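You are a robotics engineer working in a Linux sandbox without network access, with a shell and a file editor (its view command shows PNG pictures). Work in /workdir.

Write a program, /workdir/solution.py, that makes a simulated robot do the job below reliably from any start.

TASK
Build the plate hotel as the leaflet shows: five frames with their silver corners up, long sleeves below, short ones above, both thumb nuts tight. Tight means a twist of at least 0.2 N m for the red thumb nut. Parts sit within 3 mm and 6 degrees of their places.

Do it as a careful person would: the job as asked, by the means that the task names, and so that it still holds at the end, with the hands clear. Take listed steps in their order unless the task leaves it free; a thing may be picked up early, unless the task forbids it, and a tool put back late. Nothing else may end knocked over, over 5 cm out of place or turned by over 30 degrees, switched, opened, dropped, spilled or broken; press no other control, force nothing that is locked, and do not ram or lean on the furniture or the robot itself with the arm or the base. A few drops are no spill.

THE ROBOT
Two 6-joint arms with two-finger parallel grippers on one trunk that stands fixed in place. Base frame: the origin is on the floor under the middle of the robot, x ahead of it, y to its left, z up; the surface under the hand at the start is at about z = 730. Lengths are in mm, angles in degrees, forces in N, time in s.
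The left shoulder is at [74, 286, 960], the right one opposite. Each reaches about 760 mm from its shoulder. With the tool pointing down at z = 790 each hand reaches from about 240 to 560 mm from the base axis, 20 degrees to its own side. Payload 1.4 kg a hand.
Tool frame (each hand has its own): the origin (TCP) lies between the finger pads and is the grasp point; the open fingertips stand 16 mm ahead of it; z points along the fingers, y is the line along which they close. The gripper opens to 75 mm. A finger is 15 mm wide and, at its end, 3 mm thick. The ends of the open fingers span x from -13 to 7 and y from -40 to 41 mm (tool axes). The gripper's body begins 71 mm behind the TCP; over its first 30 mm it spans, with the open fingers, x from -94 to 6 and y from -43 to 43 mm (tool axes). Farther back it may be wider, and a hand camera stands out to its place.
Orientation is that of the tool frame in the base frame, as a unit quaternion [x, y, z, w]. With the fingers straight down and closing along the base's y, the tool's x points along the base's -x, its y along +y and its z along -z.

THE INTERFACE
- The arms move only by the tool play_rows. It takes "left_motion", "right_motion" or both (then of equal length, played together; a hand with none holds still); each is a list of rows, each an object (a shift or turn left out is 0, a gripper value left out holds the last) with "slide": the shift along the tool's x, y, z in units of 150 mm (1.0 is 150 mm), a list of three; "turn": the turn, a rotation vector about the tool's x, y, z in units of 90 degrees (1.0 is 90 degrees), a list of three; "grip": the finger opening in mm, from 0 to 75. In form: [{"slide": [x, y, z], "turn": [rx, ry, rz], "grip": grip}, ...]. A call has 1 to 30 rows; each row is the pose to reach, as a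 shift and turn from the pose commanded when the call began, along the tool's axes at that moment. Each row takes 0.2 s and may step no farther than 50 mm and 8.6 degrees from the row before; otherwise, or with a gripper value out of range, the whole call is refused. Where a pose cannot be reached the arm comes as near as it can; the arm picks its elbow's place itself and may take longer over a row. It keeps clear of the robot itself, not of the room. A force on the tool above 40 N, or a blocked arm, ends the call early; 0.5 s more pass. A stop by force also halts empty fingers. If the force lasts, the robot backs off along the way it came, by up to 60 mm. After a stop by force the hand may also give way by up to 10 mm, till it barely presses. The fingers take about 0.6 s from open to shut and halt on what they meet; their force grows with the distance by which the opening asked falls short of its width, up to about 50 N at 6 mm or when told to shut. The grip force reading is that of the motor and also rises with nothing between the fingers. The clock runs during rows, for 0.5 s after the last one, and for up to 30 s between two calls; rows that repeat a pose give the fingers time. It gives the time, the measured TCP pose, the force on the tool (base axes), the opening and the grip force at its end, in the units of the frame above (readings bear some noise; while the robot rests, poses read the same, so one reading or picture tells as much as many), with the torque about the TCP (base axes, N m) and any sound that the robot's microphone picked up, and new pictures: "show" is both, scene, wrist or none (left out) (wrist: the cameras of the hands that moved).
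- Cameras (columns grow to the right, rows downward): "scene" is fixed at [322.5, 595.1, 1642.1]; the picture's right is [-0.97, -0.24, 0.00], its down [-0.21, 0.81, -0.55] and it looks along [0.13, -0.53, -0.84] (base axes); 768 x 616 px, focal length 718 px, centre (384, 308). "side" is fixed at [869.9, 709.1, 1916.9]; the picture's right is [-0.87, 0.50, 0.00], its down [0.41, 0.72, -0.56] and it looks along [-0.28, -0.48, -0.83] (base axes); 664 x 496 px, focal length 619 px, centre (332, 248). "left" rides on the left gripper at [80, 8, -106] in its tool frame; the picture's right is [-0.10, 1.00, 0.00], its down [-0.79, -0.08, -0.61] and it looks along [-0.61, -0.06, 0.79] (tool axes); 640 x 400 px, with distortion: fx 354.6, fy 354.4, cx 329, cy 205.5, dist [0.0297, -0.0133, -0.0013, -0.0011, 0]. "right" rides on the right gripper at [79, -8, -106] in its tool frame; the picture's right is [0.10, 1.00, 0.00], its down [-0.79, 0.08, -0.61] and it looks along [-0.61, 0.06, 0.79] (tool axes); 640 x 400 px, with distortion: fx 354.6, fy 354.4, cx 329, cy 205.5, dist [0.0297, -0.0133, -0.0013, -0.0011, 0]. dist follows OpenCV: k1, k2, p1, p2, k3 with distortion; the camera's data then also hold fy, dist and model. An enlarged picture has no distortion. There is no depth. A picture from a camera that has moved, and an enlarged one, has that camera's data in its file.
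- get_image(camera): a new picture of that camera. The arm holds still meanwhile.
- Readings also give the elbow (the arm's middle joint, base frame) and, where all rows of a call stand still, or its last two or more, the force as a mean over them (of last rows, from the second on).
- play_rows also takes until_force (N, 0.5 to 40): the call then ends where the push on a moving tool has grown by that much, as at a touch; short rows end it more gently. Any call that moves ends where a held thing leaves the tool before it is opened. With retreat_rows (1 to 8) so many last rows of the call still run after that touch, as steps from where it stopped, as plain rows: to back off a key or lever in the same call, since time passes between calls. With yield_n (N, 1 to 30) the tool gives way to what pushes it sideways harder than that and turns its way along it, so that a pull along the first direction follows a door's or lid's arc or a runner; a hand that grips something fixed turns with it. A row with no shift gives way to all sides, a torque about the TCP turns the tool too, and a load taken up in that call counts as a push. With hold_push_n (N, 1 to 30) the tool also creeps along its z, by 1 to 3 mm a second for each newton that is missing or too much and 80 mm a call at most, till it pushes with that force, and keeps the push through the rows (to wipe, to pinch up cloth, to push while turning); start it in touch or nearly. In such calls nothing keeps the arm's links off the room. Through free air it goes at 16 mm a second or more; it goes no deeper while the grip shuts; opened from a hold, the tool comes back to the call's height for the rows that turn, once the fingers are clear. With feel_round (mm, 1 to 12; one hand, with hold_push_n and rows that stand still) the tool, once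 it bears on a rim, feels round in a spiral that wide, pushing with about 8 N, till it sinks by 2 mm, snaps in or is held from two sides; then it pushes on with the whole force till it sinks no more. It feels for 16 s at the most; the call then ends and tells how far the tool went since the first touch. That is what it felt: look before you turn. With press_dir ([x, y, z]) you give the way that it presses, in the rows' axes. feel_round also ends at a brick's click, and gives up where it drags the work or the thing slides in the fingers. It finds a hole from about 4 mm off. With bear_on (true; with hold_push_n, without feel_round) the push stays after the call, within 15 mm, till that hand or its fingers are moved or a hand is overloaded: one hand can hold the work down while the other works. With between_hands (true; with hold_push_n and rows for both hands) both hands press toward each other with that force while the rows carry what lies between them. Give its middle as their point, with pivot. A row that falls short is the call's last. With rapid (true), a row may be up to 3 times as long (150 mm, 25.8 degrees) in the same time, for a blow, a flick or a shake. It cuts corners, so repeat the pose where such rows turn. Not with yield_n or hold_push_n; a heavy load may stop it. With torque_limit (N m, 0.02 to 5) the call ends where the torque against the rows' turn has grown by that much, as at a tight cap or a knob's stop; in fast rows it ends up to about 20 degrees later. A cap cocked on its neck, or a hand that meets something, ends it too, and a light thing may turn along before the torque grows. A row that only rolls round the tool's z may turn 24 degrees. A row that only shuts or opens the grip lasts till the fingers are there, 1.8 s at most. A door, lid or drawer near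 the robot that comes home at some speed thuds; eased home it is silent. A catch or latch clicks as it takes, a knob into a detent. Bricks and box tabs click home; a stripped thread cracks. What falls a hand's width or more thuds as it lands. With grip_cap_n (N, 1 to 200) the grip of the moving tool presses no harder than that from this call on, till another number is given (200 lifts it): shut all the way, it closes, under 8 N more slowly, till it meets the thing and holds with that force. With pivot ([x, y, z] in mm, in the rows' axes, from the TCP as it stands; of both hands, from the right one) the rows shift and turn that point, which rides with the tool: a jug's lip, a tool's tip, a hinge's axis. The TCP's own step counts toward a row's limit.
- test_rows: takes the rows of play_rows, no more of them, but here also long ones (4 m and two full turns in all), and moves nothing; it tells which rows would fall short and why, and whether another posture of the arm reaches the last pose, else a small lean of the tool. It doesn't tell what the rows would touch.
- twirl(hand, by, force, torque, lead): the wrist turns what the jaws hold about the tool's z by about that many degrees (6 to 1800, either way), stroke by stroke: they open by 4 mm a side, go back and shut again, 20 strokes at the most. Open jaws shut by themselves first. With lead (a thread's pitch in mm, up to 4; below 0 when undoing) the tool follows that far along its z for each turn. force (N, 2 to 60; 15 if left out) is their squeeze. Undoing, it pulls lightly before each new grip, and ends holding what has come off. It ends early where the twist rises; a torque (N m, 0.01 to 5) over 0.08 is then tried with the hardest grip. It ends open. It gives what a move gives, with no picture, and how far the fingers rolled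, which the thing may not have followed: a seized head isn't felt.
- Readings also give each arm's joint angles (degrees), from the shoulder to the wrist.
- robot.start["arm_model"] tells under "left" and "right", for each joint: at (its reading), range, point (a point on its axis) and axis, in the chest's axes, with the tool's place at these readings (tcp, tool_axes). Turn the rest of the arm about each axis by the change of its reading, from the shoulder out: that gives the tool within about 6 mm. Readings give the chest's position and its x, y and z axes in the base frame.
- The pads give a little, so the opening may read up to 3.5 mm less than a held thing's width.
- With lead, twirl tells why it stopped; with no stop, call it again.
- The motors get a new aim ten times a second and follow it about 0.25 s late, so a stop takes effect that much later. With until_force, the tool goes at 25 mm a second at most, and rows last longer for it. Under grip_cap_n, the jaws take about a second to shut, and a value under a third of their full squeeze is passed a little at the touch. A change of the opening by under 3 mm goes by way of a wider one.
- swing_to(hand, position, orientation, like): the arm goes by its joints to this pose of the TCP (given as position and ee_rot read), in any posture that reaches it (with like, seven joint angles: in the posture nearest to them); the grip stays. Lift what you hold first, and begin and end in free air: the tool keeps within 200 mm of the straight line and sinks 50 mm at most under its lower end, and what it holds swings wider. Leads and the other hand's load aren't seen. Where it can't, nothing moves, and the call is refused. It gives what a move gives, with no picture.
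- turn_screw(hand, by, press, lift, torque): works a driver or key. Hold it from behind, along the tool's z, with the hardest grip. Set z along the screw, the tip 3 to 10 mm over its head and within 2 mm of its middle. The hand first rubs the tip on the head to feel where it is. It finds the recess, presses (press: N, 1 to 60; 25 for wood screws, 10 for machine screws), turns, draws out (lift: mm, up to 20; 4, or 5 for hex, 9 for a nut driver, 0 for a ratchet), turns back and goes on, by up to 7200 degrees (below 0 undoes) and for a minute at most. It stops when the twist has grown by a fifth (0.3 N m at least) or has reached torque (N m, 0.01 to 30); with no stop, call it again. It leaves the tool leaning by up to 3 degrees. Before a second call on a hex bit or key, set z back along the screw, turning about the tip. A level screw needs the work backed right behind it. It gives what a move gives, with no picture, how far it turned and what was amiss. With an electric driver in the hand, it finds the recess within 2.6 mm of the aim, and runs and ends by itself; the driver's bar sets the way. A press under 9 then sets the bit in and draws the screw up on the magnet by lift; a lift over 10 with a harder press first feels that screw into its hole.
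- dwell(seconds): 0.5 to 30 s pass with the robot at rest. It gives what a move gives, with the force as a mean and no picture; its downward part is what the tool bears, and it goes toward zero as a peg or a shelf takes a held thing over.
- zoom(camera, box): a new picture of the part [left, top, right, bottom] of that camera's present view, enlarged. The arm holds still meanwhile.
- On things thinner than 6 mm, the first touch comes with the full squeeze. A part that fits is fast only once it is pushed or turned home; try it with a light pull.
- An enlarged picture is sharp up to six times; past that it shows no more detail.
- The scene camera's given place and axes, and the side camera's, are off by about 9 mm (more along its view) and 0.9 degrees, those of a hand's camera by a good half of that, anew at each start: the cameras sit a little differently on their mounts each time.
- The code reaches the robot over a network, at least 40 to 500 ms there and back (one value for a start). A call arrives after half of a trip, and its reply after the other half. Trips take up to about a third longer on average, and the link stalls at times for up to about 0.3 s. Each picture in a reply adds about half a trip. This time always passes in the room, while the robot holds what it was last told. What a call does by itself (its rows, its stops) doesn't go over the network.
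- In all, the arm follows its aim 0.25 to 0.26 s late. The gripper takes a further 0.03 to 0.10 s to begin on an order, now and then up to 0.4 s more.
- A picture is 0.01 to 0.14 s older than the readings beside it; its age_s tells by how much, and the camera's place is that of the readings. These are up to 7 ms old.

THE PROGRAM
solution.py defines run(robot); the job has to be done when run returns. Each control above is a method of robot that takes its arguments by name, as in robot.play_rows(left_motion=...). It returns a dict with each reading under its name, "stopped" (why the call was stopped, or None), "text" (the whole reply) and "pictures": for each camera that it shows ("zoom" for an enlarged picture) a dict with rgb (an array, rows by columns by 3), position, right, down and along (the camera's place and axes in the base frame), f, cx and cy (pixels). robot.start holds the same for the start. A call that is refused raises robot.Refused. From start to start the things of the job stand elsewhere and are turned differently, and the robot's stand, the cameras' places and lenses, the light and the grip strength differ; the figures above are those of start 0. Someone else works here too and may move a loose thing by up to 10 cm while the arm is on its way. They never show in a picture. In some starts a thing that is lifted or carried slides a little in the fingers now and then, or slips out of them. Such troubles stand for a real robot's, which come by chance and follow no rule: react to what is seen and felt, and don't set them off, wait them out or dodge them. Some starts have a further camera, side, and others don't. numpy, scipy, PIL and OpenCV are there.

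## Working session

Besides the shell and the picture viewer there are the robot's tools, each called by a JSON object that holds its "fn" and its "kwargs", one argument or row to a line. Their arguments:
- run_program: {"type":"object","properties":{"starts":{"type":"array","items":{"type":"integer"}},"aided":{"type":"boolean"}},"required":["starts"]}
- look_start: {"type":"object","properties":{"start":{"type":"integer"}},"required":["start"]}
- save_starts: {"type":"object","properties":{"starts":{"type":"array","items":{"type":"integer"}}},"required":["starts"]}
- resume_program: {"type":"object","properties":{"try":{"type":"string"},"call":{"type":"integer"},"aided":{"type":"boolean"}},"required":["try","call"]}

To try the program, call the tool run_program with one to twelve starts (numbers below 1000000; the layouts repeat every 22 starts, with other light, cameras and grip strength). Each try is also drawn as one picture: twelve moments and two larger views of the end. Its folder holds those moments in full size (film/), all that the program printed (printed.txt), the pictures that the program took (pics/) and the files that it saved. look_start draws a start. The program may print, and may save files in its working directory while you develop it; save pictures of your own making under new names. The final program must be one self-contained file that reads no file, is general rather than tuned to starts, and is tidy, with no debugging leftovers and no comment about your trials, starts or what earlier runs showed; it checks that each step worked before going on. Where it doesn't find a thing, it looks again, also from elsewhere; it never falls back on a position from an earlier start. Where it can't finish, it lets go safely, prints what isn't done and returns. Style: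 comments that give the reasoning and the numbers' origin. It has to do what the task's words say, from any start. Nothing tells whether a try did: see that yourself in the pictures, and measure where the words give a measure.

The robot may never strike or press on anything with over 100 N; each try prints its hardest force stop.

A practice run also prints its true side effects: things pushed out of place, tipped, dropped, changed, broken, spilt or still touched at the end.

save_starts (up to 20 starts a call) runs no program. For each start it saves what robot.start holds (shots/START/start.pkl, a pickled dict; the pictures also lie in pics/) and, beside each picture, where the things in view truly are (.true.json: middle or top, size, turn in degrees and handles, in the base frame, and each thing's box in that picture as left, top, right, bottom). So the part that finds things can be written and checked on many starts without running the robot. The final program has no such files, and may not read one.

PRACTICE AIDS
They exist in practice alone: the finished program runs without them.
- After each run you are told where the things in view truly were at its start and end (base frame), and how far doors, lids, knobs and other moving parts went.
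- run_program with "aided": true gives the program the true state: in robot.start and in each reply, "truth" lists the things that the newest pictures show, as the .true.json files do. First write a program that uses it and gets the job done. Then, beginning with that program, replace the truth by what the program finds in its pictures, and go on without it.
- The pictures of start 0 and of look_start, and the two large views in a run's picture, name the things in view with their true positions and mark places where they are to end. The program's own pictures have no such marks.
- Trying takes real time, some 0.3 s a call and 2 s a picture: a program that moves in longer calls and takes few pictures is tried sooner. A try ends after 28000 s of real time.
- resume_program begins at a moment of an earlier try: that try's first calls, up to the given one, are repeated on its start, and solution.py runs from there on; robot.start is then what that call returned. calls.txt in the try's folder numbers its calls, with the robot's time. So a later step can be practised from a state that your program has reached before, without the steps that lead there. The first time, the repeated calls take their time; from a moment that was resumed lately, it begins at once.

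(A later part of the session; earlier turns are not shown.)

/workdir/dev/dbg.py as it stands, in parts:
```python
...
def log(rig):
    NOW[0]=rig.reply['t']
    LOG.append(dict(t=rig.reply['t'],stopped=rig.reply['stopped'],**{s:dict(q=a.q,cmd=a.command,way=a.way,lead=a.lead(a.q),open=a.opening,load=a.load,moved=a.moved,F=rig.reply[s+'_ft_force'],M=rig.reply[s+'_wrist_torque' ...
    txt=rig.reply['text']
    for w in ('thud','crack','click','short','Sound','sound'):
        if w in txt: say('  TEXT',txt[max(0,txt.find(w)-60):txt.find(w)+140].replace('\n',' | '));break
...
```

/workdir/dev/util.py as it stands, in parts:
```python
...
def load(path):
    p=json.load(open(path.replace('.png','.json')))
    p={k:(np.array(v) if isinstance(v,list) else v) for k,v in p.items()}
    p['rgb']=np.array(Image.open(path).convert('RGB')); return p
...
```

View /workdir/runs/020_start10/film.png

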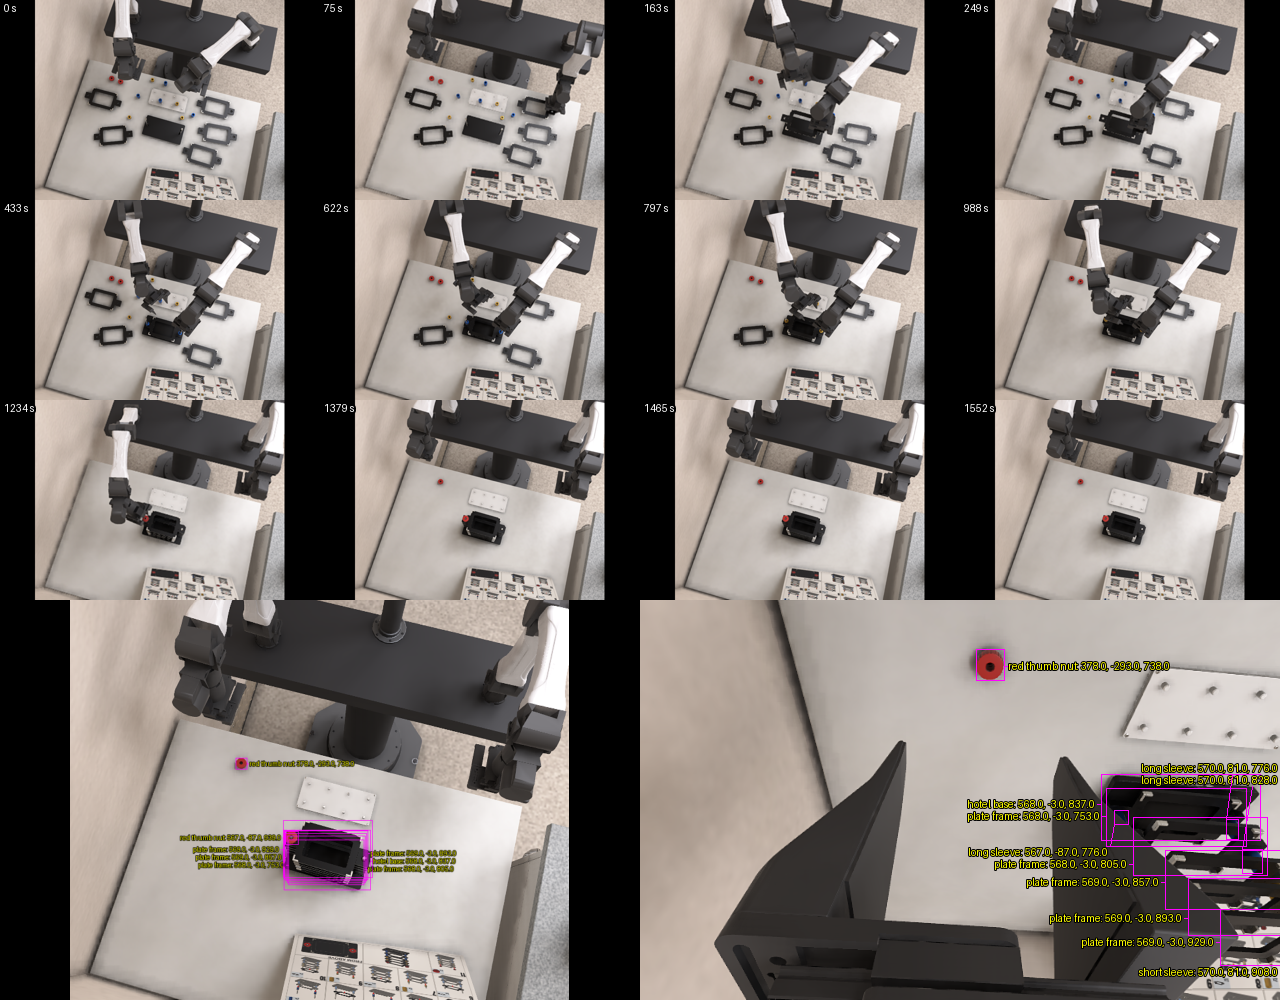

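```bash
cd /workdir/runs/020_start10 && grep -v "trim\|STATE" say.txt | awk '$1<1185' | cut -c1-200 | grep -v "pic.*scene\|sink short" | head -330
```

```text
   0.0     pic 2 side  
   0.0     pic 3 right  
   0.0     pic 4 left  fr!0.51/0.22
  13.3     pic 5 left  fi0.93/1.00 |base [0.04 2.87 0.01 0.33]
  17.2     pic 6 left  fi0.88/1.00 |base [0.44 2.52 0.01 0.3 ]
  21.7     pic 7 left  fi0.93/1.00 |base [-1.12  3.02  0.01  0.3 ]
  26.4     pic 8 left  fi0.93/1.00 ba!0.53/0.31 |base [-1.64  2.98  0.01  0.31]
  33.2     pic 9 right  fi0.93/1.00 |base [-0.06  5.14  0.01  0.56]
  37.0     pic 10 right  fi0.93/1.00 |base [0.17 5.   0.01 0.58]
  41.5     pic 11 right  fi0.94/1.00 |base [0.19 5.41 0.01 0.58]
  46.3     pic 12 right  fi0.96/1.00 |base [0.7  5.72 0.01 0.66]
  50.6     pic 14 right  fi0.94/1.00 |base [1.29 6.55 0.01 0.74]
  50.6     pic 15 left  fi0.97/1.00 |base [1.37 6.22 0.01 0.72]
  50.6     pic 16 side  
  50.6 station 0 [569.38   3.24] 89.73 54.73 best 54.73 stay 54.73 []
  50.6 take frame left [381.77 234.66 730.05] cost 7.31 tilt 40.0 width 47 pitch 0
  63.9     pic 18 left  fi0.95/1.00 |base [1.36 6.25 0.02 0.75]
  63.9   way up frame 0.92 0.8
  72.9   shut 46.0 60.1
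  77.3     pic 19 left  fr0.81/0.71 |base [1.36 6.25 0.02 0.75] |frame [-1.36  3.97  1.19  0.47]
  89.6     pic 20 left  fr0.95/0.71 |base [1.36 6.25 0.02 0.75] |frame [-0.44  6.43  0.38  0.63]
  89.6     pic 21 left rod rod1.00/0.96 |base [1.39 6.17 0.02 0.75] |frame [-0.15  6.29  0.98  0.63]
  89.6     pic 22 right obs fr0.97/0.86 |base [1.19 5.89 0.02 0.88] |frame [0.16 5.66 0.83 0.42]
  89.6     pic 23 right zoom fr0.95/0.87 rod1.00/0.64 rod1.00/0.67 |base [0.82 5.95 0.02 0.87] |frame [0.31 5.6  0.76 0.36]
  97.0   left 1.51 moved 5.55
  97.0     pic 24 left  fr0.97/0.71 |base [0.8  5.95 0.02 0.87] |frame [0.68 5.44 1.24 0.57]
  97.0     pic 25 left rod rod1.00/1.00 |base [0.78 5.95 0.02 0.88] |frame [0.64 5.57 1.14 0.56]
  97.0     pic 26 right obs fr0.93/0.87 |base [0.69 5.86 0.02 0.92] |frame [0.66 5.47 1.57 0.49]
  97.0     pic 27 right zoom fr0.94/0.88 rod0.75/0.55 rod1.00/0.67 |base [0.52 5.89 0.02 0.86] |frame [0.66 5.47 1.64 0.51]
 104.8   left 1.14 moved 1.06
 109.9   sunk 2.36 [-0.1   4.49  0.14  0.14  0.02 -0.12]
 117.6     pic 28 left  fr0.94/0.71 |base [0.51 5.88 0.02 0.86] |frame [-0.34  5.46  2.03  1.06]
 117.6     pic 29 left rod rod1.00/0.94 |base [0.49 5.52 0.02 0.86] |frame [-0.33  5.55  1.97  1.07]
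 117.6     pic 30 right obs ba1.00/0.31 fr0.90/0.86 |base [0.24 5.56 0.02 0.82] |frame [0.1  5.26 1.71 1.  ]
 117.6     pic 31 right zoom fr0.94/0.87 rod1.00/0.58 rod1.00/0.72 |base [0.46 5.59 0.02 0.83] |frame [-0.04  5.41  1.82  1.1 ]
 122.7   left 0.59 moved 6.94
 122.7     pic 32 left  fr0.97/0.71 |base [0.43 5.59 0.02 0.83] |frame [0.83 5.34 1.48 0.52]
 122.7     pic 33 left rod rod1.00/1.00 |base [0.45 5.72 0.02 0.83] |frame [0.82 5.37 1.46 0.52]
 122.7     pic 34 right obs ba1.00/0.31 fr0.93/0.87 |base [0.25 5.77 0.02 0.84] |frame [0.91 5.34 1.26 0.56]
 122.7     pic 35 right zoom fr0.95/0.88 rod1.00/0.46 rod1.00/0.63 |base [0.57 5.72 0.02 0.84] |frame [0.98 5.33 1.32 0.6 ]
 126.0   left 0.58 moved 0.64
 131.1   sunk 2.42 [ 0.07  4.21  0.55 -0.01  0.22  0.09]
 139.6     pic 36 left  fr0.94/0.71 |base [0.56 5.72 0.02 0.84] |frame [0.05 5.34 2.21 0.73]
 139.6     pic 37 left rod rod1.00/0.95 |base [0.49 5.   0.02 0.83] |frame [0.08 5.48 2.15 0.74]
 139.6     pic 38 right obs ba1.00/0.28 fr0.95/0.82 |base [0.66 5.16 0.02 0.82] |frame [0.28 5.54 1.94 0.73]
 139.6     pic 39 right zoom fr0.96/0.84 rod1.00/0.89 rod1.00/0.66 |base [0.85 5.31 0.02 0.79] |frame [0.41 5.72 1.94 0.73]
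 146.2   left 0.65 moved 4.45
 151.5   sunk 2.59 [ 0.02  4.09  0.83 -0.42  0.14 -0.01]
 159.7     pic 40 left  fr0.96/0.71 |base [0.83 5.31 0.02 0.79] |frame [0.25 6.09 1.06 0.72]
 159.7     pic 41 left rod rod1.00/0.95 |base [0.86 5.46 0.02 0.79] |frame [0.25 6.14 1.04 0.72]
 159.7     pic 42 right obs fr0.89/0.84 |base [0.89 5.53 0.02 0.8 ] |frame [0.63 4.97 0.85 0.61]
 159.7     pic 43 right zoom fr0.89/0.85 rod1.00/0.96 rod1.00/0.68 |base [0.91 5.56 0.01 0.91] |frame [0.44 5.23 0.86 0.76]
 168.2   left 2.33 moved 4.69
 168.2     pic 44 left  fr0.96/0.71 |base [0.9  5.56 0.01 0.91] |frame [ 0.89  5.62 -0.45  0.71]
 168.2     pic 45 left rod rod1.00/0.95 |base [0.9  5.6  0.01 0.91] |frame [ 0.89  5.61 -0.45  0.71]
 168.2     pic 46 right obs fr0.87/0.84 |base [0.86 5.53 0.01 0.92] |frame [1.22 5.61 0.08 0.77]
 168.2     pic 47 right zoom fr0.89/0.86 rod1.00/0.99 rod1.00/0.68 |base [0.95 5.51 0.01 1.08] |frame [1.27 5.66 0.03 0.77]
 175.1   left 0.9 moved 7.69
 175.1     pic 48 left  fr0.95/0.70 |base [0.93 5.52 0.01 1.08] |frame [1.14 5.   2.24 0.71]
 175.1     pic 49 left rod rod1.00/1.00 |base [0.91 5.43 0.01 1.07] |frame [1.14 4.97 2.26 0.72]
 175.1     pic 50 right obs fr0.96/0.87 |base [0.89 5.52 0.01 1.1 ] |frame [0.93 5.96 0.63 0.62]
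 175.1     pic 51 right zoom fr0.94/0.88 rod1.00/0.86 rod1.00/0.68 |base [0.8  5.67 0.01 1.12] |frame [0.99 6.12 0.58 0.7 ]
 182.6   left 1.71 moved 2.5
 182.6     pic 52 left  fr0.96/0.71 |base [0.79 5.67 0.01 1.12] |frame [0.34 5.87 1.26 1.09]
 182.6     pic 53 left rod rod1.00/1.00 |base [0.85 6.17 0.01 1.13] |frame [0.33 5.83 1.28 1.09]
 182.6     pic 54 right obs fr0.91/0.85 |base [0.76 6.19 0.01 1.12] |frame [0.73 5.63 1.15 1.03]
 182.6     pic 55 right zoom fr0.92/0.88 rod1.00/0.89 rod1.00/0.69 |base [1.36 6.09 0.01 1.25] |frame [0.65 5.72 1.18 1.14]
 189.9   left 1.21 moved 1.21
 195.1   sunk 2.65 [-0.09  4.59 -0.01  0.05  0.04  0.01]
 197.4 MISHAP the frame does not go on its rod
 213.8     pic 56 left  fi0.96/1.00 |base [1.13 5.89 0.01 1.2 ]
 222.0 station 0 [569.63   3.69] 90.13 55.39 best 55.39 stay 55.39 []
 222.0 take frame left [514.88 275.65 729.97] cost 6.29 tilt 40.0 width 47 pitch 0
 230.2     pic 58 left  fi0.96/1.00 |base [1.66 6.7  0.01 1.13]
 230.2   way up frame 0.93 0.79
 238.6   shut 46.0 60.3
 242.7     pic 59 left  fr0.75/0.71 |base [1.66 6.7  0.01 1.13] |frame [-0.88  5.92  0.42  1.04]
 254.7     pic 60 left  fr0.96/0.71 |base [1.66 6.7  0.01 1.13] |frame [1.1  7.24 1.25 1.15]
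 254.7     pic 61 left rod rod1.00/0.98 |base [1.66 6.85 0.01 1.14] |frame [0.96 7.06 1.14 1.12]
 254.7     pic 62 right obs ba1.00/0.18 fr0.80/0.87 |base [1.63 7.02 0.01 1.17] |frame [1.19 6.74 0.69 0.53]
 254.7     pic 63 right zoom fr0.91/0.90 rod1.00/0.54 rod1.00/0.68 |base [1.11 6.9  0.01 0.86] |frame [0.93 6.92 0.96 0.86]
 262.5   left 1.96 moved 3.28
 262.5     pic 64 left  fr0.94/0.71 |base [1.11 6.9  0.01 0.86] |frame [1.56 6.76 0.65 1.  ]
 262.5     pic 65 left rod rod1.00/0.99 |base [1.12 7.13 0.01 0.87] |frame [1.53 6.8  0.6  0.99]
 262.5     pic 66 right obs ba1.00/0.19 fr0.84/0.87 |base [1.29 7.16 0.01 0.87] |frame [1.89 6.57 0.65 0.55]
 262.5     pic 67 right zoom fr0.93/0.90 rod0.75/0.59 rod1.00/0.67 |base [1.59 6.99 0.01 0.64] |frame [1.59 6.61 0.85 0.82]
 269.9   left 1.17 moved 1.65
 275.0   sunk 2.27 [ 0.1   4.55 -0.23  0.51 -0.11  0.11]
 283.3     pic 68 left  fr0.94/0.71 |base [1.58 6.99 0.01 0.64] |frame [0.99 6.38 1.36 0.94]
 283.3     pic 69 left rod rod1.00/0.93 |base [1.58 6.87 0.01 0.64] |frame [1.02 6.6  1.24 0.95]
 283.3     pic 70 right obs ba1.00/0.41 fr0.87/0.81 |base [1.54 6.74 0.01 0.73] |frame [1.12 6.11 0.89 0.64]
 283.3     pic 71 right zoom fr0.93/0.83 rod1.00/0.74 rod1.00/0.73 |base [1.2  6.4  0.01 1.  ] |frame [0.6  6.1  0.99 0.76]
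 291.0   left 1.95 moved 3.45
 291.0     pic 72 left  fr0.96/0.71 |base [1.19 6.4  0.01 1.  ] |frame [0.64 6.63 0.53 0.87]
 291.0     pic 73 left rod rod1.00/0.99 |base [1.21 6.73 0.01 1.  ] |frame [0.62 6.65 0.53 0.87]
 291.0     pic 74 right obs ba1.00/0.40 fr0.93/0.82 |base [1.24 6.64 0.01 0.96] |frame [1.19 6.4  0.72 0.72]
 291.0     pic 75 right zoom fr0.91/0.84 rod1.00/0.68 rod1.00/0.71 |base [1.28 6.44 0.01 1.07] |frame [0.9  6.41 0.9  0.78]
 298.2   left 0.58 moved 2.76
 301.9   sunk 17.95 [-0.02  1.47 -0.04  0.29  0.    0.05]
 305.0   down to 112.52 seat 14 115.5 [-0.   -0.13  1.05 -1.14  0.    0.01]
 306.3   TEXT  [[1.0, 0.0, 0.0], [0.0, 1.0, 0.0], [0.0, 0.0, 1.0]] | heard: thud
 312.8     pic 76 right confirm ba1.00/0.35 fr0.90/0.94 |base [1.6  6.89 0.01 0.69]
 312.8   found at 14.45 14
 312.8 station 0 [569.75   4.03] 89.75 55.37 best 55.37 stay 55.37 []
 312.8 take long right [330.21 -52.08 729.89] cost 1.92 tilt 38.0 width 18.0 pitch 0
 326.4     pic 78 right  fi0.96/1.00 |base [1.94 6.4  0.01 0.81]
 334.4   shut 16.8 60.2
 338.6     pic 79 right  lo0.98/0.57 |base [1.95 6.4  0.01 0.81] |long [ 2.22  5.27  0.02 -0.44]
 348.7     pic 80 right  lo0.93/0.57 |base [1.95 6.4  0.01 0.81] |long [ 3.57  5.98 -0.12 -0.78]
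 348.7     pic 81 right rod rod1.00/0.73 |base [2.14 6.2  0.02 0.86] |long [ 3.31  6.6  -0.17 -0.79]
 348.7     pic 82 left obs lo0.94/0.59 |base [2.17 6.41 0.02 0.86] |long [ 2.07  6.11  0.24 -0.76]
 348.7     pic 83 left zoom lo0.96/0.64 rod0.83/0.67 |base [1.87 6.09 0.02 0.77] |long [ 2.6   6.35  0.4  -0.36]
 352.0   left 0.35 moved 3.03
 354.1   sunk 12.3 [ 0.01  1.59 -0.41  0.4   0.06  0.03]
 357.6   down to 93.83 seat 26 94.27 [ 0.1   0.17 -0.28  0.42  0.46  0.  ]
 365.7     pic 84 left confirm lo0.79/0.88 |base [1.06 5.48 0.02 0.47]
 365.7   found at 26.98 26
 365.7 station 0 [569.45   4.16] 89.61 55.24 best 55.24 stay 55.24 []
 365.7 take long left [457.43 130.62 729.95] cost 1.57 tilt 38.0 width 18.0 pitch 0
 377.4     pic 86 left  fi0.85/1.00 |base [1.79 6.87 0.05 0.71]
 385.2   shut 16.8 60.5
 389.2     pic 87 left  lo0.73/0.58 |base [1.79 6.88 0.05 0.71] |long [ 0.52  5.29  0.5  -0.94]
 399.1     pic 88 left  lo1.00/0.59 |base [1.79 6.88 0.05 0.71] |long [ 1.65  6.81  0.46 -0.36]
 399.1     pic 89 left rod rod1.00/0.90 |base [1.79 6.88 0.05 0.71] |long [ 1.65  6.8   0.46 -0.36]
 399.1     pic 90 right obs lo1.00/0.50 |base [1.86 6.88 0.05 0.69] |long [ 0.52  7.42  0.82 -0.25]
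 399.1     pic 91 right zoom lo0.90/0.54 rod1.00/0.67 |base [1.79 6.95 0.05 0.71] |long [ 0.54  7.42  0.7  -0.03]
 405.9   left 4.36 moved 3.99
 405.9     pic 92 left  lo1.00/0.59 |base [1.87 6.9  0.05 0.69] |long [1.22 6.91 0.38 0.22]
 405.9     pic 93 left rod rod1.00/0.94 |base [1.78 6.7  0.05 0.71] |long [1.28 6.98 0.39 0.2 ]
 405.9     pic 94 right obs lo1.00/0.50 |base [1.83 6.73 0.05 0.7 ] |long [1.13 7.12 0.57 0.17]
 405.9     pic 95 right zoom lo0.97/0.54 rod1.00/0.66 |base [1.98 6.71 0.05 0.65] |long [1.11 7.19 0.51 0.12]
 412.0   left 0.33 moved 5.41
 412.0     pic 96 left  lo1.00/0.59 |base [2.05 6.67 0.05 0.63] |long [1.45 6.59 0.7  0.33]
 412.0     pic 97 left rod rod1.00/0.84 |base [1.99 6.55 0.05 0.65] |long [1.47 6.62 0.71 0.32]
 412.0     pic 98 right obs lo1.00/0.50 |base [2.   6.52 0.05 0.64] |long [1.21 6.7  0.53 0.22]
 412.0     pic 99 right zoom lo0.97/0.54 rod1.00/0.66 |base [1.66 6.78 0.05 0.73] |long [1.22 6.7  0.37 0.19]
 419.5   left 0.84 moved 1.13
 421.4   sunk 16.05 [ 0.05  0.9   0.02 -0.06 -0.03 -0.07]
 424.9   down to 93.83 seat 26 93.94 [-0.   -0.03  0.16 -0.4   0.    0.2 ]
 432.2     pic 100 right confirm lo0.71/0.88 |base [1.62 7.12 0.05 0.74]
 432.2   found at 27.31 26
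 432.2 station 0 [569.8    4.05] 89.9 55.33 best 55.33 stay 55.33 []
 432.2 take frame right [ 499.78 -349.99  730.08] cost 6.5 tilt 40.0 width 47 pitch 0
 445.2     pic 102 right  fi0.97/1.00 |base [1.71 6.86 0.05 0.9 ]
 445.2   way up frame 0.93 0.83
 456.9   shut 46.0 60.4
 460.9     pic 103 right  fr0.93/0.61 |base [1.71 6.86 0.05 0.9 ] |frame [4.9  5.17 0.91 0.37]
 472.4     pic 104 right  fr0.91/0.61 |base [1.71 6.86 0.05 0.9 ] |frame [1.68 3.53 0.22 0.03]
 472.4     pic 105 right rod rod1.00/0.80 |base [1.68 5.75 0.05 0.95] |frame [1.3  5.39 0.99 0.19]
 472.4     pic 106 left obs fr0.99/0.89 |base [1.57 5.75 0.05 0.85] |frame [0.82 5.44 0.52 0.21]
 472.4     pic 107 left zoom fr0.99/0.90 rod1.00/0.68 rod1.00/0.58 |base [1.6  5.83 0.05 0.76] |frame [0.91 5.54 0.55 0.2 ]
 479.9   left 2.17 moved 4.87
 479.9     pic 108 right  fr0.90/0.61 |base [1.61 5.83 0.05 0.76] |frame [1.36 5.89 0.54 0.56]
 479.9     pic 109 right rod rod1.00/0.78 |base [1.63 5.65 0.05 0.77] |frame [1.36 5.99 0.58 0.57]
 479.9     pic 110 left obs fr0.99/0.89 |base [1.64 5.71 0.05 0.77] |frame [1.3  6.01 1.01 0.56]
 479.9     pic 111 left zoom fr0.99/0.90 rod1.00/0.67 rod1.00/0.58 |base [1.68 5.75 0.05 0.76] |frame [1.37 6.06 1.07 0.57]
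 487.0   left 1.27 moved 1.31
 489.1   sunk 8.98 [-0.01  1.97 -0.21  0.06 -0.06 -0.04]
 492.4   down to 109.17 seat 66.0 112.54 [-0.02  0.12  0.45 -0.31  0.36 -0.  ]
 499.3     pic 112 left confirm ba1.00/0.31 fr0.90/0.89 |base [1.24 5.81 0.05 0.86]
 499.3   found at 66.48 66.0
 499.3 station 0 [568.95   3.95] 89.75 54.61 best 54.61 stay 54.61 []
 499.3 take long right [ 435.81 -171.79  729.97] cost 1.72 tilt 38.0 width 18.0 pitch 0
 512.1     pic 114 right  fi0.87/1.00 |base [1.51 7.08 0.08 0.83]
 521.2   shut 16.8 60.1
 525.2     pic 115 right  lo1.00/0.58 |base [1.52 7.08 0.08 0.83] |long [3.99 4.99 0.42 0.42]
 535.3     pic 116 right  lo0.90/0.55 |base [1.52 7.09 0.08 0.83] |long [3.36 6.32 0.36 0.63]
 535.3     pic 117 right rod rod1.00/0.72 |base [1.69 6.81 0.08 0.88] |long [3.13 6.81 0.34 0.59]
 535.3     pic 118 left obs lo1.00/0.61 |base [1.74 6.86 0.08 0.88] |long [2.34 6.43 0.68 0.72]
 535.3     pic 119 left zoom lo0.98/0.62 rod1.00/0.67 |base [1.65 6.67 0.08 0.84] |long [2.52 6.46 0.69 0.97]
 542.7   left 0.73 moved 3.9
 544.8   sunk 9.59 [ 0.05  1.64 -0.05  0.17 -0.06  0.08]
 548.3   down to 91.48 seat 78.0 92.13 [-0.18  0.01  0.12  0.01 -0.27 -0.17]
 556.0     pic 120 left confirm ba0.94/0.16 lo0.93/0.88 |base [2.5  6.63 0.09 0.34]
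 556.0   found at 74.91 78.0
 556.0 station 0 [569.11   4.38] 89.56 55.05 best 55.05 stay 55.05 []
 556.0 take long left [430.49 -52.49 735.82] cost 2.65 tilt 38.0 width 18.0 pitch 0
 567.0     pic 122 left  fi0.99/1.00 nu!0.37/1.00 |base [1.87 7.68 0.09 0.85]
 573.4   shut 16.8 60.2
 577.4     pic 123 left  lo1.00/0.59 |base [1.87 7.68 0.09 0.85] |long [1.23 3.58 0.63 0.28]
 587.7     pic 124 left  lo0.98/0.61 |base [1.87 7.68 0.09 0.85] |long [ 1.63  6.67  0.74 -0.46]
 587.7     pic 125 left rod rod1.00/0.87 |base [1.84 7.64 0.08 0.86] |long [ 1.71  6.82  0.76 -0.49]
 587.7     pic 126 right obs lo1.00/0.61 |base [1.86 7.53 0.08 0.86] |long [ 0.13  7.48  1.14 -0.47]
 587.7     pic 127 right zoom lo1.00/0.64 rod1.00/0.67 |base [1.75 7.66 0.08 0.9 ] |long [ 0.15  7.48  1.03 -0.55]
 594.7   left 3.44 moved 5.33
 594.7     pic 128 left  lo0.98/0.59 |base [1.84 7.6  0.08 0.87] |long [0.65 7.13 0.54 0.08]
 594.7     pic 129 left rod rod1.00/0.93 |base [1.75 7.4  0.08 0.9 ] |long [0.69 7.19 0.55 0.06]
 594.7     pic 130 right obs lo1.00/0.59 |base [1.77 7.42 0.08 0.89] |long [0.49 7.3  0.58 0.05]
 594.7     pic 131 right zoom lo0.93/0.64 rod1.00/0.67 |base [1.72 7.56 0.08 0.9 ] |long [0.48 7.39 0.56 0.22]
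 602.0   left 1.48 moved 2.37
 602.0     pic 132 left  lo1.00/0.59 |base [1.8  7.5  0.08 0.88] |long [ 1.19  7.77  0.85 -0.21]
 602.0     pic 133 left rod rod1.00/0.90 |base [1.98 7.92 0.08 0.83] |long [ 1.17  7.74  0.86 -0.21]
 602.0     pic 134 right obs lo1.00/0.62 |base [1.97 7.82 0.08 0.82] |long [ 0.43  7.92  0.68 -0.03]
 602.0     pic 135 right zoom lo1.00/0.64 rod1.00/0.66 |base [1.66 8.09 0.08 0.9 ] |long [ 0.49  7.93  0.59 -0.05]
 607.8   left 0.64 moved 2.32
 609.7   sunk 10.36 [ 0.02  1.61 -0.21  0.2  -0.   -0.11]
 613.2   down to 95.81 seat 78.0 94.79 [ 0.05  0.05 -0.33  0.17  0.   -0.24]
 620.9     pic 136 right confirm lo0.97/0.88 |base [1.33 8.56 0.08 0.92]
 620.9   found at 78.57 78.0
 620.9 station 0 [568.85   4.53] 90.0 54.59 best 54.59 stay 54.59 []
 620.9 take frame left [642.73 226.81 729.91] cost 6.75 tilt 39.99 width 47 pitch 0
 633.0     pic 138 left  fi0.93/1.00 |base [0.9  7.55 0.09 1.  ]
 633.0   way up frame 0.92 0.8
 641.2   shut 46.0 59.6
 645.0     pic 139 left  fr0.78/0.72 |base [0.9  7.55 0.09 1.  ] |frame [-0.17  8.56  0.44  0.25]
 656.9     pic 140 left  fr0.92/0.72 |base [0.9  7.55 0.09 1.  ] |frame [1.68 8.42 1.67 0.93]
 656.9     pic 141 left rod rod1.00/0.98 |base [0.91 7.91 0.09 0.98] |frame [1.59 7.87 1.9  0.88]
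 656.9     pic 142 right obs fr0.94/0.85 |base [0.95 7.9  0.09 0.96] |frame [0.4  7.95 0.44 0.89]
 656.9     pic 143 right zoom fr0.92/0.87 rod1.00/0.61 rod1.00/0.68 |base [0.9  7.84 0.09 1.08] |frame [0.37 7.87 0.38 0.9 ]
 663.9   left 1.06 moved 4.5
 666.0   sunk 9.69 [-0.01  1.72 -0.03  0.02 -0.1  -0.07]
 669.1   down to 118.5 seat 118.0 118.41 [-0.03 -0.26  0.37 -0.14 -0.24  0.16]
 675.4     pic 144 right confirm ba1.00/0.25 fr0.83/0.84 |base [1.41 7.94 0.09 0.78]
 675.4   found at 118.23 118.0
 675.4 station 0 [568.87   4.56] 89.85 54.71 best 54.71 stay 54.71 []
 675.4 take short right [ 555.46 -184.22  729.46] cost 1.46 tilt 38.0 width 18.0 pitch 0
 687.8     pic 146 right  fi0.93/1.00 ba!0.58/0.30 |base [0.91 7.53 0.09 0.85]
 698.0   shut 16.8 60.5
 702.0     pic 147 right  sh0.97/0.52 |base [0.92 7.53 0.09 0.85] |short [ 5.15  6.86 -0.05 -0.01]
 711.6     pic 148 right  sh1.00/0.50 |base [0.92 7.53 0.09 0.85] |short [4.22 6.73 0.52 0.97]
 711.6     pic 149 right rod rod1.00/0.90 |base [1.33 6.91 0.09 0.98] |short [3.85 7.53 0.5  0.97]
 711.6     pic 150 left obs sh0.87/0.38 |base [1.37 6.9  0.09 1.01] |short [2.99 6.95 1.35 1.23]
 711.6     pic 151 left zoom sh0.96/0.43 rod1.00/0.67 |base [1.28 6.78 0.09 0.98] |short [2.91 6.91 1.29 1.1 ]
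 717.7   left 0.58 moved 4.42
 720.0   sunk 10.08 [-0.07  1.51  0.04  0.19 -0.16 -0.15]
 723.1   down to 130.5 seat 130.0 131.3 [-0.03  0.07 -0.01  0.17  0.18  0.13]
 729.6     pic 152 left confirm sh1.00/0.86 |base [0.59 6.37 0.09 0.74]
 729.6   found at 130.72 130.0
 729.6 station 0 [567.94   4.48] 89.86 53.82 best 53.82 stay 53.82 []
 729.6 take short left [484.51  80.32 729.82] cost 1.47 tilt 38.0 width 18.0 pitch 0
 742.8     pic 154 left  fi0.84/1.00 |base [0.95 7.33 0.12 1.03]
 751.7   shut 16.8 60.4
 755.7     pic 155 left  sh0.83/0.53 |base [0.95 7.33 0.12 1.03] |short [0.53 6.78 0.72 1.15]
 765.7     pic 156 left  sh1.00/0.52 |base [0.95 7.33 0.12 1.03] |short [ 1.27  7.84 -0.37 -0.13]
 765.7     pic 157 left rod rod1.00/1.00 |base [1.07 7.52 0.12 0.97] |short [ 1.2   7.67 -0.36 -0.12]
 765.7     pic 158 right obs sh1.00/0.47 |base [1.1  7.5  0.12 0.96] |short [-0.07  8.29  0.2   0.21]
 765.7     pic 159 right zoom sh1.00/0.53 rod1.00/0.67 |base [1.06 7.56 0.12 0.97] |short [-0.1   8.25  0.17  0.41]
 773.1   left 3.66 moved 4.77
 773.1     pic 160 left  sh0.94/0.52 |base [1.12 7.53 0.12 0.95] |short [-0.31  7.77  0.95 -0.41]
 773.1     pic 161 left rod rod1.00/0.98 |base [1.23 7.78 0.12 0.92] |short [-0.3   7.76  0.96 -0.39]
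 773.1     pic 162 right obs sh0.96/0.43 |base [1.23 7.75 0.12 0.91] |short [-0.65  7.81  0.84 -0.15]
 773.1     pic 163 right zoom sh0.90/0.53 rod1.00/0.66 |base [1.14 7.8  0.12 0.94] |short [-0.64  7.72  0.61  0.23]
 780.7   left 1.06 moved 7.95
 780.7     pic 164 left  sh1.00/0.52 |base [1.21 7.75 0.12 0.91] |short [-0.    7.47  1.08  0.34]
 780.7     pic 165 left rod rod1.00/1.00 |base [1.17 7.68 0.12 0.91] |short [0.04 7.54 1.09 0.37]
 780.7     pic 166 right obs sh1.00/0.47 |base [1.18 7.66 0.12 0.91] |short [-0.14  7.57 -0.02  0.5 ]
 780.7     pic 167 right zoom sh1.00/0.53 rod1.00/0.67 |base [1.18 7.71 0.12 0.9 ] |short [-0.    7.52 -0.18  0.76]
 783.8   left 0.58 moved 1.65
 785.9   sunk 11.68 [ 0.05  1.34  0.17 -0.21  0.17  0.04]
 788.8   down to 130.5 seat 130.0 129.38 [-0.02 -0.26  0.25 -0.29 -0.04  0.13]
 795.8     pic 168 right confirm sh0.98/0.84 |base [1.03 8.18 0.12 0.95]
 795.8   found at 130.95 130.0
 795.8 station 0 [568.63   4.65] 90.05 54.58 best 54.58 stay 54.58 []
 795.8 take frame right [ 667.54 -237.36  729.85] cost 10.74 tilt 44.99 width 47 pitch 0
 808.8     pic 170 right  fi0.99/1.00 |base [0.73 7.63 0.12 1.04]
 808.8   way up frame 0.91 0.88
 816.8   shut 46.5 59.8
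 820.6     pic 171 right  fr0.74/0.64 |base [0.72 7.62 0.12 1.04] |frame [ 0.52  0.46  2.16 -3.16]
 831.9     pic 172 right  fr0.95/0.64 |base [0.72 7.62 0.12 1.04] |frame [-4.14  2.67  1.27 -1.22]
 831.9     pic 173 right rod rod1.00/0.74 |base [0.74 6.83 0.12 1.13] |frame [-4.43  3.68  1.6  -1.12]
 831.9     pic 174 left obs fr0.99/0.88 |base [0.68 6.77 0.12 1.12] |frame [-0.73  5.92  0.65  0.44]
 831.9     pic 175 left zoom fr0.98/0.90 rod1.00/0.79 rod1.00/0.66 |base [-0.1   6.6   0.12  0.72] |frame [0.39 6.31 0.83 0.68]
 840.6   left 1.66 moved 15.08
 840.6     pic 176 right  fr0.95/0.64 |base [0.03 6.62 0.12 0.72] |frame [ 1.49  5.46  0.79 -0.05]
 840.6     pic 177 right rod rod1.00/0.96 |base [0.06 6.31 0.12 0.73] |frame [ 1.44  5.67  0.86 -0.03]
 840.6     pic 178 left obs fr0.97/0.90 |base [0.18 6.32 0.12 0.74] |frame [0.84 5.92 0.31 0.36]
 840.6     pic 179 left zoom fr0.80/0.91 rod1.00/0.81 rod1.00/0.59 |base [0.36 6.06 0.12 0.66] |frame [0.99 5.63 0.3  0.36]
 848.6   left 1.27 moved 3.69
 852.4   sunk 14.88 [-0.03  1.76  0.13  0.18 -0.01 -0.1 ]
 854.9   down to 154.5 seat 154.0 156.58 [-0.03  0.16 -0.04  0.36  0.11  0.07]
 860.6     pic 180 left confirm ba1.00/0.16 fr0.94/0.87 |base [0.73 5.84 0.12 0.74]
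 860.6   found at 154.29 154.0
 860.6 station 0 [568.54   4.38] 89.73 54.41 best 54.41 stay 54.41 []
 860.6 take short right [ 326.9  -125.7   730.25] cost 2.81 tilt 38.0 width 18.0 pitch 0
 872.5     pic 182 right  fi0.87/1.00 |base [0.73 7.44 0.13 0.73]
 881.8   shut 16.8 59.9
 886.2     pic 183 right  sh0.93/0.55 |base [0.73 7.45 0.13 0.73] |short [1.88 4.56 0.94 0.67]
 896.5     pic 184 right  sh0.86/0.52 |base [0.73 7.45 0.13 0.73] |short [2.45 6.38 1.61 0.59]
 896.5     pic 185 right rod rod!0.00/1.00 |base [0.73 7.45 0.13 0.73] |short [2.45 6.38 1.61 0.59]
 896.5     pic 186 left obs sh1.00/0.38 |base [0.75 7.47 0.13 0.74] |short [2.08 6.32 1.36 0.69]
 896.5     pic 187 left zoom sh1.00/0.55 rod1.00/0.99 |base [0.73 7.45 0.13 0.72] |short [2.18 6.3  1.31 0.55]
 903.3   left 1.45 moved 0.93
 903.3     pic 188 right  sh0.90/0.52 |base [0.81 7.48 0.13 0.75] |short [2.11 6.85 1.06 0.1 ]
 903.3     pic 189 right rod rod0.83/1.00 |base [1.07 6.81 0.13 0.83] |short [2.   7.46 1.12 0.11]
 903.3     pic 190 left obs sh1.00/0.38 |base [1.09 6.79 0.13 0.83] |short [1.82 7.32 1.31 0.07]
 903.3     pic 191 left zoom sh0.97/0.57 rod1.00/1.00 |base [1.1  6.67 0.13 0.83] |short [1.84 7.23 1.47 0.24]
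 907.0   left 0.68 moved 2.59
 909.1   sunk 11.39 [-0.02  1.42  0.    0.1   0.02 -0.02]
 911.4   down to 166.5 seat 166.0 167.07 [ 0.06  0.02  0.1  -0.03  0.27  0.14]
 917.6     pic 192 left confirm sh1.00/0.86 |base [0.77 6.15 0.13 0.72]
 917.6   found at 167.53 166.0
 917.6 station 0 [567.98   4.41] 89.88 53.82 best 53.82 stay 53.82 []
 917.6 take short left [420.7   36.16 735.93] cost 6.74 tilt 38.0 width 18.0 pitch 0
 928.9     pic 194 left  fi0.92/1.00 ba!0.41/0.61 nu!0.33/1.00 |base [0.06 7.41 0.13 0.88]
 936.4   shut 16.6 60.0
 940.4     pic 195 left  sh1.00/0.52 |base [0.06 7.4  0.13 0.88] |short [-0.34  4.55  0.74  0.32]
 950.0     pic 196 left  sh1.00/0.50 |base [0.06 7.4  0.13 0.88] |short [1.13 7.12 1.26 0.4 ]
 950.0     pic 197 left rod rod1.00/1.00 |base [0.28 7.7  0.13 0.75] |short [1.01 6.83 1.26 0.4 ]
 950.0     pic 198 right obs sh1.00/0.53 |base [0.26 7.62 0.13 0.76] |short [-0.35  7.4   1.32  0.88]
 950.0     pic 199 right zoom sh1.00/0.57 rod1.00/1.00 |base [0.43 7.66 0.13 0.69] |short [-0.34  7.51  1.3   0.68]
 957.2   left 3.72 moved 6.68
 957.2     pic 200 left  sh0.97/0.50 |base [0.49 7.62 0.13 0.66] |short [ 0.07  7.29 -0.47 -0.24]
 957.2     pic 201 left rod rod!0.00/0.93 |base [0.49 7.62 0.13 0.66] |short [ 0.07  7.29 -0.47 -0.24]
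 957.2     pic 202 right obs sh1.00/0.40 |base [0.5  7.65 0.13 0.66] |short [-0.13  7.54 -0.2  -0.34]
 957.2     pic 203 right zoom sh1.00/0.57 rod1.00/0.97 |base [0.57 7.72 0.13 0.63] |short [-0.04  7.67 -0.06 -0.33]
 964.4   left 0.61 moved 5.72
 964.4     pic 204 left  sh1.00/0.50 |base [0.64 7.69 0.13 0.6 ] |short [-0.01  7.61 -0.66 -0.72]
 964.4     pic 205 left rod rod!0.00/1.00 |base [0.64 7.69 0.13 0.6 ] |short [-0.01  7.61 -0.66 -0.72]
 964.4     pic 206 right obs sh1.00/0.47 |base [0.64 7.68 0.13 0.6 ] |short [-0.24  7.84 -0.34 -0.71]
 964.4     pic 207 right zoom sh1.00/0.59 rod1.00/1.00 |base [0.81 7.73 0.13 0.54] |short [-0.08  7.95 -0.19 -0.47]
 972.0   left 1.96 moved 9.13
 972.0     pic 208 left  sh1.00/0.50 |base [0.88 7.69 0.13 0.52] |short [0.17 7.95 1.48 0.1 ]
 972.0     pic 209 left rod rod1.00/1.00 |base [0.89 7.7  0.13 0.51] |short [0.19 7.97 1.48 0.1 ]
 972.0     pic 210 right obs sh1.00/0.45 |base [0.89 7.7  0.13 0.51] |short [-0.01  7.97  1.21  0.07]
 972.0     pic 211 right zoom sh1.00/0.57 rod1.00/1.00 |base [1.07 7.7  0.13 0.45] |short [0.19 7.95 0.95 0.39]
 976.6   left 0.6 moved 5.98
 978.7   sunk 15.45 [-0.04  1.07 -0.19  0.19  0.   -0.06]
 981.0   down to 166.5 seat 166.0 165.96 [ 0.09 -0.21  0.48 -0.56  0.35  0.09]
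 987.1     pic 212 right confirm sh0.96/0.86 |base [0.62 8.19 0.13 0.61]
 987.1   found at 166.91 166.0
 987.1 station 0 [568.     4.86] 89.51 54.26 best 54.26 stay 54.26 []
 987.1 take frame right [386.35 235.64 730.26] cost 10.17 tilt 39.88 width 47 pitch 0
 999.4     pic 214 right  fi0.91/1.00 |base [0.45 7.96 0.14 0.57]
 999.4   way up frame 0.92 0.84
1010.9   shut 46.0 59.8
1014.7     pic 215 right  fr0.96/0.61 |base [0.45 7.96 0.14 0.57] |frame [-1.24  5.65  1.59  0.02]
1025.3     pic 216 right  fr0.89/0.61 |base [0.45 7.96 0.14 0.57] |frame [ 1.55  6.55 -0.06  0.75]
1025.3     pic 217 right rod rod1.00/1.00 |base [0.49 7.08 0.14 0.7 ] |frame [1.29 7.53 0.28 0.84]
1025.3     pic 218 left obs fr0.99/0.88 |base [0.5  7.03 0.13 0.7 ] |frame [ 0.71  7.39 -0.12  0.81]
1025.3     pic 219 left zoom fr0.99/0.90 rod1.00/1.00 |base [0.78 7.06 0.13 0.59] |frame [ 0.4   7.3  -0.28  0.75]
```

```bash
cd /workdir/runs/020_start10 && awk '$1>96 && $1<132' say.txt | cut -c1-200; cat > /workdir/dev/b6.py <<'EOF'
import pickle,sys,numpy as np
np.set_printoptions(precision=2,suppress=True,linewidth=220)
L=pickle.load(open(sys.argv[1]+'/log.pkl','rb'));s=sys.argv[2];D=np.pi/180
for e in L:
    if float(sys.argv[3])<=e['t']<=float(sys.argv[4]):
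        a=e[s];print(e['t'],'q',a['q']/D,'cmd-q-lead',(a['cmd']-a['q']-a['lead'])/D,'F',a['F'],'M',a['M'],a['open'],e['stopped'] or '')
EOF
python3 /workdir/dev/b6.py . left 97 132
```

```text
  97.0    trim [-1.35  0.61  0.67 -0.74  0.6  -0.61] [0.44 0.74 0.21]
  97.0   left 1.51 moved 5.55
  97.0     pic 24 left  fr0.97/0.71 |base [0.8  5.95 0.02 0.87] |frame [0.68 5.44 1.24 0.57]
  97.0     pic 25 left rod rod1.00/1.00 |base [0.78 5.95 0.02 0.88] |frame [0.64 5.57 1.14 0.56]
  97.0     pic 26 right obs fr0.93/0.87 |base [0.69 5.86 0.02 0.92] |frame [0.66 5.47 1.57 0.49]
  97.0     pic 27 right zoom fr0.94/0.88 rod0.75/0.55 rod1.00/0.67 |base [0.52 5.89 0.02 0.86] |frame [0.66 5.47 1.64 0.51]
  97.0    trim [-1.75  0.48 -0.08 -0.73  0.47 -1.17] [0.38 0.73 0.35]
 100.4    trim [-1.63  0.51  0.15 -1.9   0.5  -1.75] [ 0.65  0.74 -0.1 ]
 102.0    trim [-1.53  0.35  0.07 -1.92  0.34 -1.84] [ 0.65  0.74 -0.14]
 103.7    trim [-1.06  0.19  0.03 -1.51  0.18 -1.7 ] [ 0.59  0.57 -0.15]
 104.8    trim [-0.73  0.36  0.18 -0.87  0.35 -1.61] [ 0.61  0.49 -0.05]
 104.8   left 1.14 moved 1.06
 106.9    sink short 11.24 [ 0.05  2.88 -0.27  0.57  0.2   0.05]
 108.4    sink short 10.53 [-0.03  3.53  0.23  0.12  0.11 -0.09]
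 109.9   sunk 2.36 [-0.1   4.49  0.14  0.14  0.02 -0.12]
 117.6     pic 28 left  fr0.94/0.71 |base [0.51 5.88 0.02 0.86] |frame [-0.34  5.46  2.03  1.06]
 117.6     pic 29 left rod rod1.00/0.94 |base [0.49 5.52 0.02 0.86] |frame [-0.33  5.55  1.97  1.07]
 117.6     pic 30 right obs ba1.00/0.31 fr0.90/0.86 |base [0.24 5.56 0.02 0.82] |frame [0.1  5.26 1.71 1.  ]
 117.6     pic 31 right zoom fr0.94/0.87 rod1.00/0.58 rod1.00/0.72 |base [0.46 5.59 0.02 0.83] |frame [-0.04  5.41  1.82  1.1 ]
 117.6    trim [-4.19  1.26 -3.   -4.98  1.26 -4.61] [ 0.55  0.73 -0.27]
 121.4    trim [-0.42  0.2   0.14 -0.86  0.19 -1.35] [ 0.51  0.18 -0.15]
 122.7    trim [-0.24  0.35  1.02  0.29  0.34 -0.2 ] [0.42 0.17 0.18]
 122.7   left 0.59 moved 6.94
 122.7     pic 32 left  fr0.97/0.71 |base [0.43 5.59 0.02 0.83] |frame [0.83 5.34 1.48 0.52]
 122.7     pic 33 left rod rod1.00/1.00 |base [0.45 5.72 0.02 0.83] |frame [0.82 5.37 1.46 0.52]
 122.7     pic 34 right obs ba1.00/0.31 fr0.93/0.87 |base [0.25 5.77 0.02 0.84] |frame [0.91 5.34 1.26 0.56]
 122.7     pic 35 right zoom fr0.95/0.88 rod1.00/0.46 rod1.00/0.63 |base [0.57 5.72 0.02 0.84] |frame [0.98 5.33 1.32 0.6 ]
 122.7    trim [-0.77  0.44  0.3  -0.05  0.43 -0.91] [0.42 0.24 0.24]
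 126.0    trim [-0.53  0.01  0.59  0.08  0.   -0.45] [0.36 0.22 0.21]
 126.0   left 0.58 moved 0.64
 128.1    sink short 10.76 [ 0.16  2.75 -0.18  0.62  0.21  0.14]
 129.6    sink short 10.2 [0.01 3.51 0.16 0.31 0.03 0.08]
 131.1   sunk 2.42 [ 0.07  4.21  0.55 -0.01  0.22  0.09]
97.0 q [-27.5   37.7  -26.92  40.01 -15.86 -22.92] cmd-q-lead [-0.01 -0.03 -0.03  1.44  0.06 -0.15] F [1.2, -1.3, -1.6] M [0.15, 0.0, 0.01] 46.0 
100.4 q [-27.54  37.71 -26.96  40.06 -15.94 -23.42] cmd-q-lead [ 0.05  0.08 -0.15  1.6   0.12 -0.52] F [1.3, -0.8, -1.6] M [0.12, 0.01, -0.03] 46.0 
102.0 q [-27.57  37.67 -26.94  40.09 -15.96 -23.46] cmd-q-lead [ 0.04  0.04 -0.03  1.92  0.02  0.03] F [-0.7, -0.1, -1.8] M [0.1, -0.04, -0.02] 46.0 
103.7 q [-27.56  37.79 -27.18  40.5  -15.95 -23.48] cmd-q-lead [-0.02 -0.12  0.24  1.93 -0.01  0.02] F [2.0, -0.4, -1.6] M [0.12, -0.02, -0.01] 46.0 
104.8 q [-27.55  37.77 -27.16  40.54 -15.77 -23.43] cmd-q-lead [-0.    0.02 -0.02  1.27 -0.19 -0.05] F [-0.2, 0.9, -1.3] M [0.15, -0.02, -0.03] 46.0 
106.9 q [-27.6   38.58 -26.89  39.95 -15.96 -23.49] cmd-q-lead [ 0.05  2.88 -0.27  0.57  0.2   0.05] F [-2.1, 1.8, 1.0] M [0.15, 0.1, -0.04] 46.0 
108.4 q [-27.52  38.9  -27.39  40.38 -15.88 -23.35] cmd-q-lead [-0.03  3.53  0.23  0.12  0.11 -0.09] F [-8.4, 3.9, 2.1] M [0.03, 0.03, 0.02] 46.0 
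109.9 q [-27.45  38.93 -27.3   40.35 -15.79 -23.33] cmd-q-lead [-0.1   4.49  0.14  0.14  0.02 -0.12] F [-9.4, 6.1, 4.0] M [-0.34, 0.04, -0.13] 46.0 
112.0 q [-27.49  39.47 -33.33  44.94 -15.63 -23.41] cmd-q-lead [-0.06  1.57 -0.5   1.45 -0.14 -0.02] F [-5.1, 3.7, -3.5] M [0.12, -0.04, -0.01] 46.0 
115.5 q [-27.44  39.59 -33.78  45.14 -15.58 -23.48] cmd-q-lead [-0.05 -0.12  0.45 -0.18 -0.05  0.07] F [0.1, -0.1, -1.4] M [0.15, 0.07, 0.01] 46.0 
117.6 q [-27.51  38.49 -29.05  41.32 -16.1  -23.46] cmd-q-lead [ 0.02 -1.73  1.39 -0.15 -0.58  0.07] F [5.3, -4.1, 0.8] M [0.09, 0.04, -0.07] 46.0 
121.4 q [-27.5   37.95 -27.68  41.01 -15.68 -23.43] cmd-q-lead [ 0.02 -1.54  0.87  0.26  0.57  0.03] F [4.3, -2.0, -1.5] M [0.13, 0.01, 0.05] 46.0 
122.7 q [-27.47  37.86 -27.32  40.7  -15.55 -23.07] cmd-q-lead [-0.03  0.09 -0.36  0.31 -0.14  0.7 ] F [0.2, 0.9, -1.6] M [0.11, 0.06, 0.01] 46.0 
126.0 q [-27.52  37.94 -27.52  40.85 -15.64 -22.97] cmd-q-lead [ 0.05  0.1  -0.18  0.08  0.08  0.77] F [-0.4, 0.3, -1.8] M [0.12, 0.02, 0.0] 46.0 
128.1 q [-27.68  38.76 -27.34  40.22 -15.84 -23.12] cmd-q-lead [ 0.16  2.75 -0.18  0.62  0.21  0.14] F [-3.5, 1.8, 0.7] M [0.15, 0.06, -0.06] 46.0 
129.6 q [-27.54  38.98 -27.68  40.52 -15.67 -23.06] cmd-q-lead [0.01 3.51 0.16 0.31 0.03 0.08] F [-7.1, 2.3, 1.0] M [0.19, 0.03, 0.05] 46.0 
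131.1 q [-27.59  39.26 -28.07  40.82 -15.86 -23.08] cmd-q-lead [ 0.07  4.21  0.55 -0.01  0.22  0.09] F [-8.5, 4.6, 4.0] M [0.15, 0.05, 0.09] 46.0 
```

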